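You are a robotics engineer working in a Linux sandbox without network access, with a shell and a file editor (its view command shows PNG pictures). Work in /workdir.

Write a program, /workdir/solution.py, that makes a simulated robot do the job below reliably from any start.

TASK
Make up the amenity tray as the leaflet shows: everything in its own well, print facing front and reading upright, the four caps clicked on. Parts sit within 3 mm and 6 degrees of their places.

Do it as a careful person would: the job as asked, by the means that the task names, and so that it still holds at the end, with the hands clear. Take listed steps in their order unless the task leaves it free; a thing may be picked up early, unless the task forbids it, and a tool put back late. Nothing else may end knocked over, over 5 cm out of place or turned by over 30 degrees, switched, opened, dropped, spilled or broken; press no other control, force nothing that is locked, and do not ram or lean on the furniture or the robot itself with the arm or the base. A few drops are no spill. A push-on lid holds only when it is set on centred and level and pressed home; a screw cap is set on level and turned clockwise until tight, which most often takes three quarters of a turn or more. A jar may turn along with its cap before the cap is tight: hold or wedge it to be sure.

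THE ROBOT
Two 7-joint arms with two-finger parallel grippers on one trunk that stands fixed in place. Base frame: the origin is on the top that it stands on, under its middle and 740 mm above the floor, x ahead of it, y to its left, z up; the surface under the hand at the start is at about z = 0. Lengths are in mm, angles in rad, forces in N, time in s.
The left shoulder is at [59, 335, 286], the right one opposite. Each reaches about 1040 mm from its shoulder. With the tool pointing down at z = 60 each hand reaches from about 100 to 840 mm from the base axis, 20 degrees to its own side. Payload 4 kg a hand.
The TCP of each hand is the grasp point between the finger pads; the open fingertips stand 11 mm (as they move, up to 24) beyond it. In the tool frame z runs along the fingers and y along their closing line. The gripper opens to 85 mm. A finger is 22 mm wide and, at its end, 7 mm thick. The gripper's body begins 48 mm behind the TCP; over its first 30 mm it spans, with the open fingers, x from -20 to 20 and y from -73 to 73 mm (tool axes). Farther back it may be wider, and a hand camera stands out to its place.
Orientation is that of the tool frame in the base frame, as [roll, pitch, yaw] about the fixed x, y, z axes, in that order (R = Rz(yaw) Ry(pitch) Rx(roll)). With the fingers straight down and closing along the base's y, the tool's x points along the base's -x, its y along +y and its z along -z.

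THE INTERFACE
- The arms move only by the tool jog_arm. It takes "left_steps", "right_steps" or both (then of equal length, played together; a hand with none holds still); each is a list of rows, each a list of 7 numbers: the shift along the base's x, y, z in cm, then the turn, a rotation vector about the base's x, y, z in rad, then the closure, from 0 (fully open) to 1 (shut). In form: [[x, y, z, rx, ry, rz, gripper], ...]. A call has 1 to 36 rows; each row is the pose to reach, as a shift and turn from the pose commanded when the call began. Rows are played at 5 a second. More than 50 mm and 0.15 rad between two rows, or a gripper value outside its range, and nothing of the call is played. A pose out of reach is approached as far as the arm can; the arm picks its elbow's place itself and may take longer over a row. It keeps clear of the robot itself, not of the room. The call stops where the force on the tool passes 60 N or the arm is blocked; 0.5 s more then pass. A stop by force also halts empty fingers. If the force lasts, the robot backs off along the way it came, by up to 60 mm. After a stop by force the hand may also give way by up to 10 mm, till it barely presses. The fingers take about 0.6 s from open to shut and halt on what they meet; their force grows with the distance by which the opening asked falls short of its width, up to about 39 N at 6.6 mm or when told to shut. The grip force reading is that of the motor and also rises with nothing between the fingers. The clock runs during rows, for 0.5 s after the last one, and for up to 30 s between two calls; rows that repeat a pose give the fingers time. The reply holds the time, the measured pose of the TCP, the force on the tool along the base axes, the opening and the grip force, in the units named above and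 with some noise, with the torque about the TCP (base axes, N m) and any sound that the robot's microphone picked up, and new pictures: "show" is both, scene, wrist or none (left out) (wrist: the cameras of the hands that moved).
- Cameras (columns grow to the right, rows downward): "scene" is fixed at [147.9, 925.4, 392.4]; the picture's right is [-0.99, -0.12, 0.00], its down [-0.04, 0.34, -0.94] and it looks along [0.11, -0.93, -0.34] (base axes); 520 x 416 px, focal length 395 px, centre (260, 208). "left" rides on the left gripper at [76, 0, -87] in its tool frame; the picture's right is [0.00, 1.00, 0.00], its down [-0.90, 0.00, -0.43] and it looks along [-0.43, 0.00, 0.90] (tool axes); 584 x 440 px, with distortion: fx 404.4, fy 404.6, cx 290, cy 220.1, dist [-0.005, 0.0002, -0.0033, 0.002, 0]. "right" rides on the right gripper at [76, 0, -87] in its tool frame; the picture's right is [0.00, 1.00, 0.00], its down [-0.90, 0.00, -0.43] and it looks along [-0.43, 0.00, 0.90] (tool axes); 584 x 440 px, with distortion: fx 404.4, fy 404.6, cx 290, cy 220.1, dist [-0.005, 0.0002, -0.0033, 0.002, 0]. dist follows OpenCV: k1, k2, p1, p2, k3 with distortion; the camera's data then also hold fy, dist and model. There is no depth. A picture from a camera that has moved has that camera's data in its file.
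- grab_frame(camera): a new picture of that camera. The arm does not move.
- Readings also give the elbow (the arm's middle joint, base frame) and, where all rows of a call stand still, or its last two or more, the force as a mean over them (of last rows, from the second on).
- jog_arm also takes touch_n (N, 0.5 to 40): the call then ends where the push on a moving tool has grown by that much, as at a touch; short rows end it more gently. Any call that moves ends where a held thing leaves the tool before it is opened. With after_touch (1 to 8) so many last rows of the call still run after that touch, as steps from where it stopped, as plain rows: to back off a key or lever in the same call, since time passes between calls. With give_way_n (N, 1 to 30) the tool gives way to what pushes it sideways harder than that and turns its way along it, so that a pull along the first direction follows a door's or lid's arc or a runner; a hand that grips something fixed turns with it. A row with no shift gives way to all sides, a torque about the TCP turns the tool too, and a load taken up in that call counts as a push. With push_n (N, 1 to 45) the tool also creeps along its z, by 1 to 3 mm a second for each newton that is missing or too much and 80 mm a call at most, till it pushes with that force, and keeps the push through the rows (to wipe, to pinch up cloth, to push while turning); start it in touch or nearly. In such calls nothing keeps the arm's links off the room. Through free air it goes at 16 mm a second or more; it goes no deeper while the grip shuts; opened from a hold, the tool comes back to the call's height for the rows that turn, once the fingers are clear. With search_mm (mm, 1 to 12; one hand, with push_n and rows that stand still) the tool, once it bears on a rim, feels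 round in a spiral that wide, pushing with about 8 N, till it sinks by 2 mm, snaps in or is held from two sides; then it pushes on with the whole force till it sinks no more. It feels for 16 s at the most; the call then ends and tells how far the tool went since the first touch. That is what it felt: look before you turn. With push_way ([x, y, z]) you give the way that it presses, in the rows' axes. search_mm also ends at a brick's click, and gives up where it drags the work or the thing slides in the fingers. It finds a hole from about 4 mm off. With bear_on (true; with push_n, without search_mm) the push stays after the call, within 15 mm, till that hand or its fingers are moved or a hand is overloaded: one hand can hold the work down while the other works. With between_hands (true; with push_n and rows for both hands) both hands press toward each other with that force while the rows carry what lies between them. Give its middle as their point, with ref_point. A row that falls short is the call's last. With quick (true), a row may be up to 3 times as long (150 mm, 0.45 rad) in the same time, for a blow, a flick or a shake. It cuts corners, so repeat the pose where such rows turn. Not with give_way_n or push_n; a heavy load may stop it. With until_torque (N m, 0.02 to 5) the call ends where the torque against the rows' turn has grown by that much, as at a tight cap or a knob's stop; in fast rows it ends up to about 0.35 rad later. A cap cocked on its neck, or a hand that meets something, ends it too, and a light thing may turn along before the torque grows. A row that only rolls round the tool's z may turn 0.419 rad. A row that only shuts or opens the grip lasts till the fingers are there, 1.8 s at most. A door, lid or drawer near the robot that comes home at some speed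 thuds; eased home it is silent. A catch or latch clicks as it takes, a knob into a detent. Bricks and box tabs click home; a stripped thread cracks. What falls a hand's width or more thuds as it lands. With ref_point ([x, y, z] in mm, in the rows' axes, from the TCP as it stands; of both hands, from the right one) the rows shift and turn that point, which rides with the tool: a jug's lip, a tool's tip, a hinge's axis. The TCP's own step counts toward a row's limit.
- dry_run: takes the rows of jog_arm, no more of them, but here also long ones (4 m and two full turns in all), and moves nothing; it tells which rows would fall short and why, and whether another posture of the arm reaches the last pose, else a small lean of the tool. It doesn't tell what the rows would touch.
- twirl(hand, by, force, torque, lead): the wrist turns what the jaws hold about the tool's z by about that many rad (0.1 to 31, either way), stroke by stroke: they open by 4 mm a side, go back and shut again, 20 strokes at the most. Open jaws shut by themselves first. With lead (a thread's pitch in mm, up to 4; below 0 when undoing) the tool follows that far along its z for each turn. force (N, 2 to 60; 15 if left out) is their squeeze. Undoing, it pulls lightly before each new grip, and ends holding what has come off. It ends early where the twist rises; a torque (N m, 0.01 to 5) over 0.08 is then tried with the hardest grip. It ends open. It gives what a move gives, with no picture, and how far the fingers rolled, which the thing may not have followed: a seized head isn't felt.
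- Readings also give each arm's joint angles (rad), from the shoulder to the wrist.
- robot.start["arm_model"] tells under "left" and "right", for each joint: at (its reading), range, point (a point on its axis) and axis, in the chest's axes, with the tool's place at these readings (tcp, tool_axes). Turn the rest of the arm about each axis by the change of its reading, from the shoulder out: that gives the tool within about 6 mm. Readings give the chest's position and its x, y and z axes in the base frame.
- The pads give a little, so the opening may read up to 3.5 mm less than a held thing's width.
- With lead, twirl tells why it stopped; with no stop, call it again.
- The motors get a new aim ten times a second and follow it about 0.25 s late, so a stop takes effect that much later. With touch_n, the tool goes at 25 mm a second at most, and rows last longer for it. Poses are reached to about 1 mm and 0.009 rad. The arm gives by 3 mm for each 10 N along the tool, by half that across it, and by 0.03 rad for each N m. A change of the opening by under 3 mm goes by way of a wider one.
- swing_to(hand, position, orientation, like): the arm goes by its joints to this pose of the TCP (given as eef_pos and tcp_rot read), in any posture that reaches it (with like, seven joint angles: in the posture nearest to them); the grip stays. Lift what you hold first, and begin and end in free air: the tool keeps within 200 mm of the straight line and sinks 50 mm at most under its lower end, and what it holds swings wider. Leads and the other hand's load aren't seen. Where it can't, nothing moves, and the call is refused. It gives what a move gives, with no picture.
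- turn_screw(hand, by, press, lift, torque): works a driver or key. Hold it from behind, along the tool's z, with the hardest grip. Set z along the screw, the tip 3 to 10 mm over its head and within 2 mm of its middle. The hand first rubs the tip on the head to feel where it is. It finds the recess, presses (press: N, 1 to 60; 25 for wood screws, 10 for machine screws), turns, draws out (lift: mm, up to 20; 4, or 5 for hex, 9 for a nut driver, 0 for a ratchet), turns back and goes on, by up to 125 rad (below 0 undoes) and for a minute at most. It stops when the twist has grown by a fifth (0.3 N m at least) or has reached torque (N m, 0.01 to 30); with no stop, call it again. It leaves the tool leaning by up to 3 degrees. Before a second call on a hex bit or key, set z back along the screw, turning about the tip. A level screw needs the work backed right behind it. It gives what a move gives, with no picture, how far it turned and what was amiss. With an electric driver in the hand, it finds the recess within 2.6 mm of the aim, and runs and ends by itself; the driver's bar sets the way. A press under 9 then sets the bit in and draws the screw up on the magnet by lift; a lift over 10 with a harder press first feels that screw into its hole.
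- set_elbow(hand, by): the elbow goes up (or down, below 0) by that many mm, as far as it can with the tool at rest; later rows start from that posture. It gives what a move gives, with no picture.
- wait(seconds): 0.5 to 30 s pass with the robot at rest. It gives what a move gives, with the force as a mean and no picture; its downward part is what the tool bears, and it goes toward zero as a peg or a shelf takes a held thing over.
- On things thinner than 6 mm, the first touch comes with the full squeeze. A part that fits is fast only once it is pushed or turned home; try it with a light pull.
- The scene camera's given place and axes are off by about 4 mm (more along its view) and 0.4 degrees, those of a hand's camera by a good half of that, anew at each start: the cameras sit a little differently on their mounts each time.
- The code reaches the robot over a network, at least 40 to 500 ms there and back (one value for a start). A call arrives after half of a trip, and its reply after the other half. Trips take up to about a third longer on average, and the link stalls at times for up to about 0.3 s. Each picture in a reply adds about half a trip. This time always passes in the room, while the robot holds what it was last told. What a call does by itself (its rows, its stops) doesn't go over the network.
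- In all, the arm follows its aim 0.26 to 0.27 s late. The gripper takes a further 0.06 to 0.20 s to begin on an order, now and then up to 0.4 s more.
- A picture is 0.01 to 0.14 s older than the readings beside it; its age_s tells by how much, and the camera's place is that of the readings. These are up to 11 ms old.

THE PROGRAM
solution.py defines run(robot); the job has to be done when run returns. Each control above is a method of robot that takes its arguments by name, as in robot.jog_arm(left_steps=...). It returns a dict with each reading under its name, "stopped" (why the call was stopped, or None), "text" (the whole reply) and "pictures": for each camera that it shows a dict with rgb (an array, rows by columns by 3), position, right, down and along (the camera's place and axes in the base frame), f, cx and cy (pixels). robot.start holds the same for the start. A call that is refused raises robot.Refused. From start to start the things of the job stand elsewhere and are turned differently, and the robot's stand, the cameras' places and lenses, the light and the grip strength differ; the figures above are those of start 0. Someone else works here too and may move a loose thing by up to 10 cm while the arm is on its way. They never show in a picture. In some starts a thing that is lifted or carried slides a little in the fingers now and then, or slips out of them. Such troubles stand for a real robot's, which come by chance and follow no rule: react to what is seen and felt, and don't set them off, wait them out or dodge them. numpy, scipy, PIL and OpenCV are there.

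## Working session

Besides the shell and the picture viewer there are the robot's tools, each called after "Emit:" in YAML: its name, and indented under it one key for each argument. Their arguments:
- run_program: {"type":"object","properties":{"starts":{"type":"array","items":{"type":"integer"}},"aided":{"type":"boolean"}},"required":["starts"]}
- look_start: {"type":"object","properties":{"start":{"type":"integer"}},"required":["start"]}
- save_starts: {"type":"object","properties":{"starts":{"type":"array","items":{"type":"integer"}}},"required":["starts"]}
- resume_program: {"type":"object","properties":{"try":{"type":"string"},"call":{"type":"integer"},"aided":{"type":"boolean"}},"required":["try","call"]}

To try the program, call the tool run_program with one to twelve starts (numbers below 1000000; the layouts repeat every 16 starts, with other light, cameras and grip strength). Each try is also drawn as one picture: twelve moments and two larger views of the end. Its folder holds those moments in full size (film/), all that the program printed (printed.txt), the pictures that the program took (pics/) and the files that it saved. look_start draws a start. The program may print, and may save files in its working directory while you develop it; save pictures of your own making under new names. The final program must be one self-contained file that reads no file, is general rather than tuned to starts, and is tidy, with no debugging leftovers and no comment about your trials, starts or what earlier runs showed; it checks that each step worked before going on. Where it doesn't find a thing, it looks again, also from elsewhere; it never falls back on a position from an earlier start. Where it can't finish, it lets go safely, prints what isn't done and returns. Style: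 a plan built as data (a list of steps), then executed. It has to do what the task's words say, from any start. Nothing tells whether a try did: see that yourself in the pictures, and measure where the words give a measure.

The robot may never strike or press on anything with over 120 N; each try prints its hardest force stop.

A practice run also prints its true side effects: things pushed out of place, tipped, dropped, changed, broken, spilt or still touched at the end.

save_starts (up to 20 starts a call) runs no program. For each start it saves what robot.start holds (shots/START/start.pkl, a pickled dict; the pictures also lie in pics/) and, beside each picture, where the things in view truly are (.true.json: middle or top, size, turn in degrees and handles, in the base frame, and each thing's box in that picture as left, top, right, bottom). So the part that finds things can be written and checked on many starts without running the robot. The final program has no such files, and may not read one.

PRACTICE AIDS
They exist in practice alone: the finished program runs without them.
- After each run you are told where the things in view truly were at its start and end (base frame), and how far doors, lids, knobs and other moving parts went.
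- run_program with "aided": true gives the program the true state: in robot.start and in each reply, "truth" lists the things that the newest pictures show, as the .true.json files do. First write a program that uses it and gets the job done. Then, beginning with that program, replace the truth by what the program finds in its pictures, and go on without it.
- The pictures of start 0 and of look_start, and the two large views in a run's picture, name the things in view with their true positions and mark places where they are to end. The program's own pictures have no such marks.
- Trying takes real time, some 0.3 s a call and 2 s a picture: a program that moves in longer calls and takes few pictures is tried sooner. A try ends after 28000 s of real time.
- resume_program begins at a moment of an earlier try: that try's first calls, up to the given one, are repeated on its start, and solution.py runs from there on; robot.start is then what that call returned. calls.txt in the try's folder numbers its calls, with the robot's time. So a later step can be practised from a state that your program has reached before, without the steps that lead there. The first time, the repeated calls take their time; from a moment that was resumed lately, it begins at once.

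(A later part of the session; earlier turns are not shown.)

Emit:
run_program:
  starts: [3,5,9,10,11,13,14,15]
  aided: true

```text
start 3: the program ran to its end; ended at 1488 s after 633 calls; force stops 0; side effects: none; picture: runs/011_start3/film.png
truly, at the start (base frame, mm): amenity tray middle [270.0, -66.0, 9.0], turned 101.0 degrees; little shampoo bottle middle [273.0, 458.0, 36.0], turned 166.0 degrees; little conditioner bottle middle [320.0, 234.0, 36.0], turned 115.0 degrees; little bath gel bottle middle [435.0, 250.0, 36.0], turned -173.0 degrees; little body lotion bottle middle [384.0, 187.0, 36.0], turned -139.0 degrees; tooth glass middle [475.0, -253.0, 43.0], turned -177.0 degrees; tooth glass middle [575.0, -346.0, 43.0], turned 139.0 degrees; blue dental kit middle [577.0, 296.0, 13.0], turned 84.0 degrees; white dental kit middle [185.0, 330.0, 13.0], turned 80.0 degrees; shower cap box middle [290.0, -387.0, 28.0], turned -134.0 degrees; cotton pads box middle [398.0, -501.0, 28.0], turned -21.0 degrees; china soap dish middle [379.0, -413.0, 13.0], turned 105.0 degrees; yellow soap middle [207.0, -530.0, 11.0], turned 164.0 degrees; welcome card middle [454.0, -142.0, 38.0], turned -115.0 degrees; little black cap middle [368.0, 262.0, 8.0], turned -83.0 degrees; little black cap middle [380.0, 341.0, 8.0], turned -77.0 degrees
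truly, at the end (base frame, mm): amenity tray middle [270.0, -66.0, 9.0], turned 101.0 degrees; little shampoo bottle middle [244.0, -243.0, 42.0], turned 100.0 degrees; little conditioner bottle middle [236.0, -199.0, 42.0], turned 100.0 degrees; little bath gel bottle middle [228.0, -154.0, 42.0], turned 99.0 degrees; little body lotion bottle middle [220.0, -108.0, 42.0], turned 103.0 degrees; tooth glass middle [206.0, 8.0, 49.0], turned -163.0 degrees; tooth glass middle [192.0, 78.0, 49.0], turned 105.0 degrees; blue dental kit middle [300.0, -162.0, 19.0], turned 100.0 degrees; white dental kit middle [306.0, 299.0, 13.0], turned 89.0 degrees; shower cap box middle [247.0, 81.0, 33.0], turned 101.0 degrees; cotton pads box middle [310.0, 93.0, 34.0], turned 101.0 degrees; china soap dish middle [477.0, 313.0, 13.0], turned -180.0 degrees; yellow soap middle [207.0, -530.0, 11.0], turned 164.0 degrees; welcome card middle [202.0, -59.0, 41.0], turned 101.0 degrees; little black cap middle [301.0, 1.0, 14.0], turned -126.0 degrees; little black cap middle [236.0, -199.0, 76.0], turned -71.0 degrees

start 5: the program ran to its end; ended at 922 s after 398 calls; force stops 0; side effects: none; picture: runs/011_start5/film.png
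truly, at the start (base frame, mm): amenity tray middle [320.0, -50.0, 9.0], turned -90.0 degrees; little shampoo bottle middle [670.0, 281.0, 36.0], turned -58.0 degrees; little conditioner bottle middle [188.0, 423.0, 36.0], turned -130.0 degrees; little bath gel bottle middle [420.0, 397.0, 36.0], turned 79.0 degrees; little body lotion bottle middle [181.0, 32.0, 36.0], turned 61.0 degrees; tooth glass middle [461.0, -414.0, 43.0], turned 86.0 degrees; tooth glass middle [544.0, -274.0, 43.0], turned -164.0 degrees; blue dental kit middle [555.0, 371.0, 13.0], turned -107.0 degrees; white dental kit middle [387.0, 246.0, 13.0], turned -133.0 degrees; shower cap box middle [140.0, -418.0, 28.0], turned -107.0 degrees; cotton pads box middle [179.0, -302.0, 28.0], turned -50.0 degrees; china soap dish middle [285.0, -347.0, 13.0], turned -4.0 degrees; yellow soap middle [344.0, -572.0, 11.0], turned -86.0 degrees; welcome card middle [498.0, -163.0, 38.0], turned -100.0 degrees; little black cap middle [259.0, 336.0, 8.0], turned 54.0 degrees; little black cap middle [345.0, 351.0, 8.0], turned 95.0 degrees
truly, at the end (base frame, mm): amenity tray middle [320.0, -50.0, 9.0], turned -90.0 degrees; little shampoo bottle middle [378.0, 119.0, 42.0], turned -89.0 degrees; little bath gel bottle middle [353.0, 315.0, 15.0], turned 95.0 degrees; little body lotion bottle middle [378.0, -18.0, 42.0], turned -93.0 degrees; tooth glass middle [541.0, -469.0, 28.0], turned 52.0 degrees; tooth glass middle [370.0, -135.0, 49.0], turned -165.0 degrees; blue dental kit middle [342.0, 90.0, 31.0], turned -93.0 degrees; white dental kit middle [384.0, 243.0, 13.0], turned -139.0 degrees; shower cap box middle [135.0, -429.0, 28.0], turned -109.0 degrees; cotton pads box middle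 [210.0, -227.0, 21.0], turned -90.0 degrees; china soap dish middle [291.0, -335.0, 13.0], turned -15.0 degrees; yellow soap middle [344.0, -572.0, 11.0], turned -86.0 degrees; welcome card middle [447.0, -148.0, 11.0], turned -98.0 degrees; little black cap middle [259.0, 336.0, 8.0], turned 54.0 degrees; little black cap middle [345.0, 351.0, 8.0], turned 95.0 degrees; little black cap middle [378.0, -18.0, 75.0], turned 82.0 degrees
CRASH TypeError("can't multiply sequence by non-int of type 'numpy.bool'")

start 9: the program ran to its end; ended at 843 s after 444 calls; force stops 0; side effects: none; picture: runs/011_start9/film.png
truly, at the start (base frame, mm): amenity tray middle [276.0, -83.0, 9.0], turned -100.0 degrees; little shampoo bottle middle [501.0, -17.0, 36.0], turned -96.0 degrees; little conditioner bottle middle [368.0, 189.0, 36.0], turned 178.0 degrees; little bath gel bottle middle [209.0, 307.0, 36.0], turned 10.0 degrees; little body lotion bottle middle [357.0, 405.0, 36.0], turned 48.0 degrees; tooth glass middle [434.0, -373.0, 43.0], turned 126.0 degrees; tooth glass middle [574.0, -351.0, 43.0], turned 41.0 degrees; blue dental kit middle [597.0, 277.0, 13.0], turned 121.0 degrees; white dental kit middle [495.0, 104.0, 13.0], turned -92.0 degrees; shower cap box middle [470.0, -598.0, 28.0], turned 39.0 degrees; cotton pads box middle [301.0, -452.0, 28.0], turned 44.0 degrees; china soap dish middle [199.0, -377.0, 13.0], turned 158.0 degrees; yellow soap middle [226.0, -542.0, 11.0], turned -161.0 degrees; welcome card middle [446.0, -165.0, 38.0], turned -99.0 degrees; little black cap middle [404.0, 341.0, 8.0], turned 104.0 degrees; little black cap middle [277.0, 301.0, 8.0], turned 82.0 degrees
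truly, at the end (base frame, mm): amenity tray middle [276.0, -83.0, 9.0], turned -100.0 degrees; little shampoo bottle middle [363.0, 75.0, 42.0], turned -100.0 degrees; little conditioner bottle middle [355.0, 30.0, 42.0], turned -101.0 degrees; little bath gel bottle middle [347.0, -18.0, 42.0], turned -103.0 degrees; little body lotion bottle middle [338.0, -63.0, 42.0], turned -100.0 degrees; tooth glass middle [309.0, -176.0, 49.0], turned 131.0 degrees; tooth glass middle [298.0, -246.0, 49.0], turned 15.0 degrees; blue dental kit middle [285.0, 184.0, 22.0], turned -133.0 degrees; white dental kit middle [231.0, 26.0, 19.0], turned -101.0 degrees; shower cap box middle [420.0, -589.0, 26.0], turned 115.0 degrees; cotton pads box middle [476.0, -424.0, 28.0], turned 135.0 degrees; china soap dish middle [219.0, -196.0, 31.0], turned -131.0 degrees; yellow soap middle [226.0, -542.0, 11.0], turned -161.0 degrees; welcome card middle [398.0, -143.0, 2.0], turned -101.0 degrees; little black cap middle [347.0, -18.0, 75.0], turned 104.0 degrees; little black cap middle [277.0, 301.0, 8.0], turned 82.0 degrees
CRASH TypeError("can't multiply sequence by non-int of type 'numpy.bool'")

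start 10: the program ran to its end; ended at 105 s after 59 calls; force stops 0; side effects: none; picture: runs/011_start10/film.png
truly, at the start (base frame, mm): amenity tray middle [298.0, -292.0, 9.0], turned -106.0 degrees; little shampoo bottle middle [478.0, -34.0, 36.0], turned 38.0 degrees; little conditioner bottle middle [157.0, 11.0, 36.0], turned 43.0 degrees; little bath gel bottle middle [327.0, -3.0, 36.0], turned 41.0 degrees; little body lotion bottle middle [90.0, 182.0, 36.0], turned -178.0 degrees; tooth glass middle [490.0, -498.0, 43.0], turned 85.0 degrees; tooth glass middle [370.0, -745.0, 43.0], turned 59.0 degrees; blue dental kit middle [552.0, 75.0, 13.0], turned -92.0 degrees; white dental kit middle [448.0, 133.0, 13.0], turned 60.0 degrees; cotton pads box middle [641.0, -532.0, 28.0], turned -88.0 degrees; china soap dish middle [87.0, -471.0, 13.0], turned -178.0 degrees; yellow soap middle [399.0, -566.0, 11.0], turned -117.0 degrees; welcome card middle [485.0, -251.0, 38.0], turned -82.0 degrees; little black cap middle [237.0, 46.0, 8.0], turned 76.0 degrees; little black cap middle [265.0, 101.0, 8.0], turned 95.0 degrees; little black cap middle [326.0, 163.0, 8.0], turned 59.0 degrees
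truly, at the end (base frame, mm): amenity tray middle [298.0, -292.0, 9.0], turned -106.0 degrees; little conditioner bottle middle [157.0, 11.0, 36.0], turned 43.0 degrees; little body lotion bottle middle [90.0, 182.0, 36.0], turned -178.0 degrees; tooth glass middle [490.0, -498.0, 43.0], turned 85.0 degrees; tooth glass middle [370.0, -745.0, 43.0], turned 59.0 degrees; blue dental kit middle [552.0, 75.0, 13.0], turned -92.0 degrees; white dental kit middle [448.0, 133.0, 13.0], turned 60.0 degrees; shower cap box middle [284.0, -692.0, 28.0], turned -105.0 degrees; china soap dish middle [87.0, -471.0, 13.0], turned -178.0 degrees; yellow soap middle [399.0, -566.0, 11.0], turned -117.0 degrees; welcome card middle [485.0, -251.0, 38.0], turned -82.0 degrees; little black cap middle [237.0, 46.0, 8.0], turned 76.0 degrees; little black cap middle [265.0, 101.0, 8.0], turned 95.0 degrees; little black cap middle [257.0, 156.0, 8.0], turned 85.0 degrees; card block middle [485.0, -251.0, 7.0], turned -82.0 degrees; leaflet middle [651.0, -272.0, 133.0], turned -90.0 degrees

start 11: the program ran to its end; ended at 764 s after 384 calls; force stops 0; side effects: none; picture: runs/011_start11/film.png
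truly, at the start (base frame, mm): amenity tray middle [247.0, -159.0, 9.0], turned -89.0 degrees; little shampoo bottle middle [128.0, 218.0, 36.0], turned -37.0 degrees; little conditioner bottle middle [388.0, -43.0, 36.0], turned -47.0 degrees; little bath gel bottle middle [455.0, -34.0, 36.0], turned 39.0 degrees; little body lotion bottle middle [352.0, 332.0, 36.0], turned -161.0 degrees; tooth glass middle [293.0, -618.0, 43.0], turned -155.0 degrees; tooth glass middle [377.0, -421.0, 43.0], turned 78.0 degrees; blue dental kit middle [557.0, 253.0, 13.0], turned 126.0 degrees; white dental kit middle [378.0, 160.0, 13.0], turned -77.0 degrees; shower cap box middle [180.0, -495.0, 28.0], turned -147.0 degrees; cotton pads box middle [479.0, -588.0, 28.0], turned 135.0 degrees; china soap dish middle [266.0, -496.0, 13.0], turned -101.0 degrees; yellow soap middle [566.0, -475.0, 11.0], turned -62.0 degrees; welcome card middle [412.0, -272.0, 38.0], turned -80.0 degrees; little black cap middle [333.0, 278.0, 8.0], turned -10.0 degrees; leaflet middle [600.0, -111.0, 133.0], turned -92.0 degrees
truly, at the end (base frame, mm): amenity tray middle [247.0, -159.0, 9.0], turned -89.0 degrees; little shampoo bottle middle [304.0, 11.0, 42.0], turned -90.0 degrees; little conditioner bottle middle [304.0, -35.0, 42.0], turned -91.0 degrees; little bath gel bottle middle [413.0, -29.0, 15.0], turned -60.0 degrees; little body lotion bottle middle [306.0, -126.0, 42.0], turned -91.0 degrees; tooth glass middle [301.0, -315.0, 49.0], turned -154.0 degrees; tooth glass middle [297.0, -441.0, 28.0], turned 74.0 degrees; blue dental kit middle [427.0, 99.0, 33.0], turned 11.0 degrees; white dental kit middle [372.0, 160.0, 13.0], turned -76.0 degrees; shower cap box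 middle [180.0, -495.0, 28.0], turned -147.0 degrees; cotton pads box middle [479.0, -588.0, 28.0], turned 135.0 degrees; china soap dish middle [220.0, -310.0, 46.0], turned -69.0 degrees; yellow soap middle [566.0, -475.0, 11.0], turned -62.0 degrees; welcome card middle [450.0, -269.0, 10.0], turned -80.0 degrees; little black cap middle [306.0, -126.0, 76.0], turned 61.0 degrees; little black cap middle [221.0, 187.0, 8.0], turned 57.0 degrees
CRASH TypeError("can't multiply sequence by non-int of type 'numpy.bool'")

start 13: the program ran to its end; ended at 829 s after 436 calls; force stops 0; side effects: none; picture: runs/011_start13/film.png
truly, at the start (base frame, mm): amenity tray middle [321.0, 53.0, 9.0], turned -89.0 degrees; little shampoo bottle middle [447.0, 338.0, 36.0], turned 86.0 degrees; little conditioner bottle middle [160.0, 107.0, 36.0], turned 119.0 degrees; little bath gel bottle middle [167.0, 540.0, 36.0], turned -143.0 degrees; little body lotion bottle middle [392.0, 428.0, 36.0], turned 140.0 degrees; tooth glass middle [422.0, -320.0, 43.0], turned -99.0 degrees; blue dental kit middle [480.0, 153.0, 13.0], turned -106.0 degrees; white dental kit middle [219.0, 310.0, 13.0], turned -168.0 degrees; cotton pads box middle [511.0, -243.0, 28.0], turned -66.0 degrees; china soap dish middle [100.0, -167.0, 13.0], turned 73.0 degrees; welcome card middle [504.0, -30.0, 38.0], turned -70.0 degrees; little black cap middle [365.0, 373.0, 8.0], turned 60.0 degrees; little black cap middle [422.0, 481.0, 8.0], turned 98.0 degrees; little black cap middle [185.0, 437.0, 8.0], turned 83.0 degrees; little black cap middle [474.0, 524.0, 8.0], turned -111.0 degrees; card block middle [504.0, -30.0, 7.0], turned -70.0 degrees
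truly, at the end (base frame, mm): amenity tray middle [321.0, 53.0, 9.0], turned -89.0 degrees; little shampoo bottle middle [317.0, 288.0, 20.0], turned -7.0 degrees; little conditioner bottle middle [378.0, 178.0, 42.0], turned -87.0 degrees; little bath gel bottle middle [378.0, 132.0, 42.0], turned -92.0 degrees; little body lotion bottle middle [378.0, 85.0, 42.0], turned -91.0 degrees; tooth glass middle [499.0, -337.0, 28.0], turned -123.0 degrees; tooth glass middle [374.0, -103.0, 50.0], turned -58.0 degrees; blue dental kit middle [431.0, 152.0, 12.0], turned -88.0 degrees; white dental kit middle [256.0, 151.0, 19.0], turned -89.0 degrees; shower cap box middle [304.0, -98.0, 34.0], turned -89.0 degrees; cotton pads box middle [380.0, -218.0, 26.0], turned -9.0 degrees; china soap dish middle [280.0, -4.0, 19.0], turned 91.0 degrees; yellow soap middle [239.0, -285.0, 11.0], turned -43.0 degrees; welcome card middle [387.0, 34.0, 41.0], turned -89.0 degrees; little black cap middle [364.0, 373.0, 8.0], turned 59.0 degrees; little black cap middle [386.0, 367.0, 8.0], turned -74.0 degrees

start 14: the program ran to its end; ended at 1041 s after 494 calls; force stops 0; side effects: none; picture: runs/011_start14/film.png
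truly, at the start (base frame, mm): amenity tray middle [351.0, -83.0, 9.0], turned -85.0 degrees; little conditioner bottle middle [424.0, 188.0, 36.0], turned -90.0 degrees; little bath gel bottle middle [171.0, -192.0, 36.0], turned 96.0 degrees; tooth glass middle [57.0, -461.0, 43.0], turned -78.0 degrees; tooth glass middle [617.0, -367.0, 43.0], turned -13.0 degrees; blue dental kit middle [180.0, 433.0, 13.0], turned 161.0 degrees; white dental kit middle [504.0, 124.0, 13.0], turned 90.0 degrees; shower cap box middle [272.0, -381.0, 28.0], turned 12.0 degrees; cotton pads box middle [420.0, -412.0, 28.0], turned -132.0 degrees; china soap dish middle [178.0, -331.0, 13.0], turned -85.0 degrees; yellow soap middle [545.0, -495.0, 11.0], turned -94.0 degrees; welcome card middle [511.0, -192.0, 38.0], turned -86.0 degrees; little black cap middle [383.0, 278.0, 8.0], turned -158.0 degrees; little black cap middle [240.0, 283.0, 8.0], turned 87.0 degrees; little black cap middle [227.0, 324.0, 8.0], turned 80.0 degrees; card block middle [511.0, -192.0, 7.0], turned -86.0 degrees
truly, at the end (base frame, mm): amenity tray middle [350.0, -83.0, 9.0], turned -85.0 degrees; little shampoo bottle middle [135.0, 99.0, 15.0], turned 139.0 degrees; little conditioner bottle middle [371.0, 279.0, 15.0], turned -88.0 degrees; little bath gel bottle middle [171.0, -193.0, 36.0], turned 85.0 degrees; tooth glass middle [413.0, -236.0, 49.0], turned 45.0 degrees; tooth glass middle [654.0, -515.0, 28.0], turned -83.0 degrees; blue dental kit middle [372.0, 61.0, 30.0], turned -96.0 degrees; white dental kit middle [278.0, 11.0, 19.0], turned -85.0 degrees; shower cap box middle [345.0, -233.0, 34.0], turned -84.0 degrees; cotton pads box middle [295.0, -238.0, 34.0],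 turned -85.0 degrees; china soap dish middle [313.0, -142.0, 19.0], turned 95.0 degrees; yellow soap middle [312.0, -140.0, 33.0], turned -85.0 degrees; little black cap middle [383.0, 319.0, 8.0], turned -163.0 degrees; little black cap middle [279.0, 198.0, 8.0], turned 67.0 degrees; little black cap middle [227.0, 324.0, 8.0], turned 80.0 degrees

start 15: the program ran to its end; ended at 700 s after 348 calls; force stops 0; side effects: none; picture: runs/011_start15/film.png
truly, at the start (base frame, mm): amenity tray middle [260.0, -202.0, 9.0], turned -90.0 degrees; little shampoo bottle middle [423.0, 78.0, 36.0], turned -71.0 degrees; little conditioner bottle middle [446.0, -222.0, 36.0], turned -165.0 degrees; little bath gel bottle middle [416.0, 320.0, 36.0], turned -148.0 degrees; little body lotion bottle middle [227.0, 364.0, 36.0], turned -48.0 degrees; tooth glass middle [413.0, -461.0, 43.0], turned -35.0 degrees; tooth glass middle [201.0, -493.0, 43.0], turned 115.0 degrees; blue dental kit middle [299.0, 82.0, 13.0], turned -158.0 degrees; white dental kit middle [31.0, 152.0, 13.0], turned 98.0 degrees; shower cap box middle [121.0, -542.0, 28.0], turned -46.0 degrees; cotton pads box middle [546.0, -461.0, 28.0], turned 132.0 degrees; yellow soap middle [315.0, -699.0, 11.0], turned 168.0 degrees; welcome card middle [434.0, -344.0, 38.0], turned -100.0 degrees; little black cap middle [176.0, 139.0, 8.0], turned 88.0 degrees; little black cap middle [405.0, 170.0, 8.0], turned 76.0 degrees; little black cap middle [137.0, 186.0, 8.0], turned 93.0 degrees
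truly, at the end (base frame, mm): amenity tray middle [260.0, -202.0, 9.0], turned -90.0 degrees; little shampoo bottle middle [318.0, -33.0, 42.0], turned -91.0 degrees; little conditioner bottle middle [448.0, -220.0, 36.0], turned -171.0 degrees; little bath gel bottle middle [415.0, 321.0, 36.0], turned -147.0 degrees; little body lotion bottle middle [319.0, -170.0, 42.0], turned -92.0 degrees; tooth glass middle [439.0, -588.0, 27.0], turned 80.0 degrees; tooth glass middle [308.0, -360.0, 49.0], turned 171.0 degrees; blue dental kit middle [287.0, 38.0, 23.0], turned -150.0 degrees; white dental kit middle [509.0, 184.0, 13.0], turned -135.0 degrees; shower cap box middle [121.0, -542.0, 28.0], turned -46.0 degrees; cotton pads box middle [546.0, -461.0, 28.0], turned 132.0 degrees; china soap dish middle [403.0, -652.0, 13.0], turned 180.0 degrees; yellow soap middle [315.0, -699.0, 11.0], turned 168.0 degrees; welcome card middle [370.0, -316.0, 14.0], turned -91.0 degrees; little black cap middle [319.0, -170.0, 75.0], turned 86.0 degrees; little black cap middle [346.0, 32.0, 8.0], turned 92.0 degrees
CRASH TypeError("can't multiply sequence by non-int of type 'numpy.bool'")
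```

```bash
cd /workdir && ls && wc -l src/*.py && cat mk.sh tr.sh
```

```text
cam0.py
dev_common.py
dev_drop.py
dev_job.py
dev_photo.py
e1.py
e2.py
e3.py
e4.py
e5.py
e6.py
ed.py
lib0.py
logs.py
mk.sh
mont.py
off.py
pics
rooms.pkl
runs
shots
sim.py
solution.py
src
start0
tr.sh
v
  189 src/a_head.py
  215 src/b_things.py
  140 src/c_view.py
  130 src/d_fit.py
  162 src/e_find.py
   50 src/e_print.py
  155 src/f_arm.py
  112 src/g_plan.py
  150 src/h_room.py
  364 src/i_job.py
 1667 total
#!/bin/bash
# mk.sh [dev files...] : build solution.py
cd /workdir; cat src/*.py "$@" > solution.py
#!/bin/bash
# tr.sh dir [from [to]] : compact trace
awk -v a=${2:-0} -v b=${3:-99999} '$1>=a && $1<=b' /workdir/runs/$1/trace.txt | sed 's/  */ /g; s/the force on the tool changed by as much as w/touch/; s/array//g; s/\[ /[/g; s/ \]/]/g; s/ ,/,/g; s/-0\. /0 /g; s/ 0\. / 0 /g; s/ 0\. / 0 /g' | cut -c1-200
```

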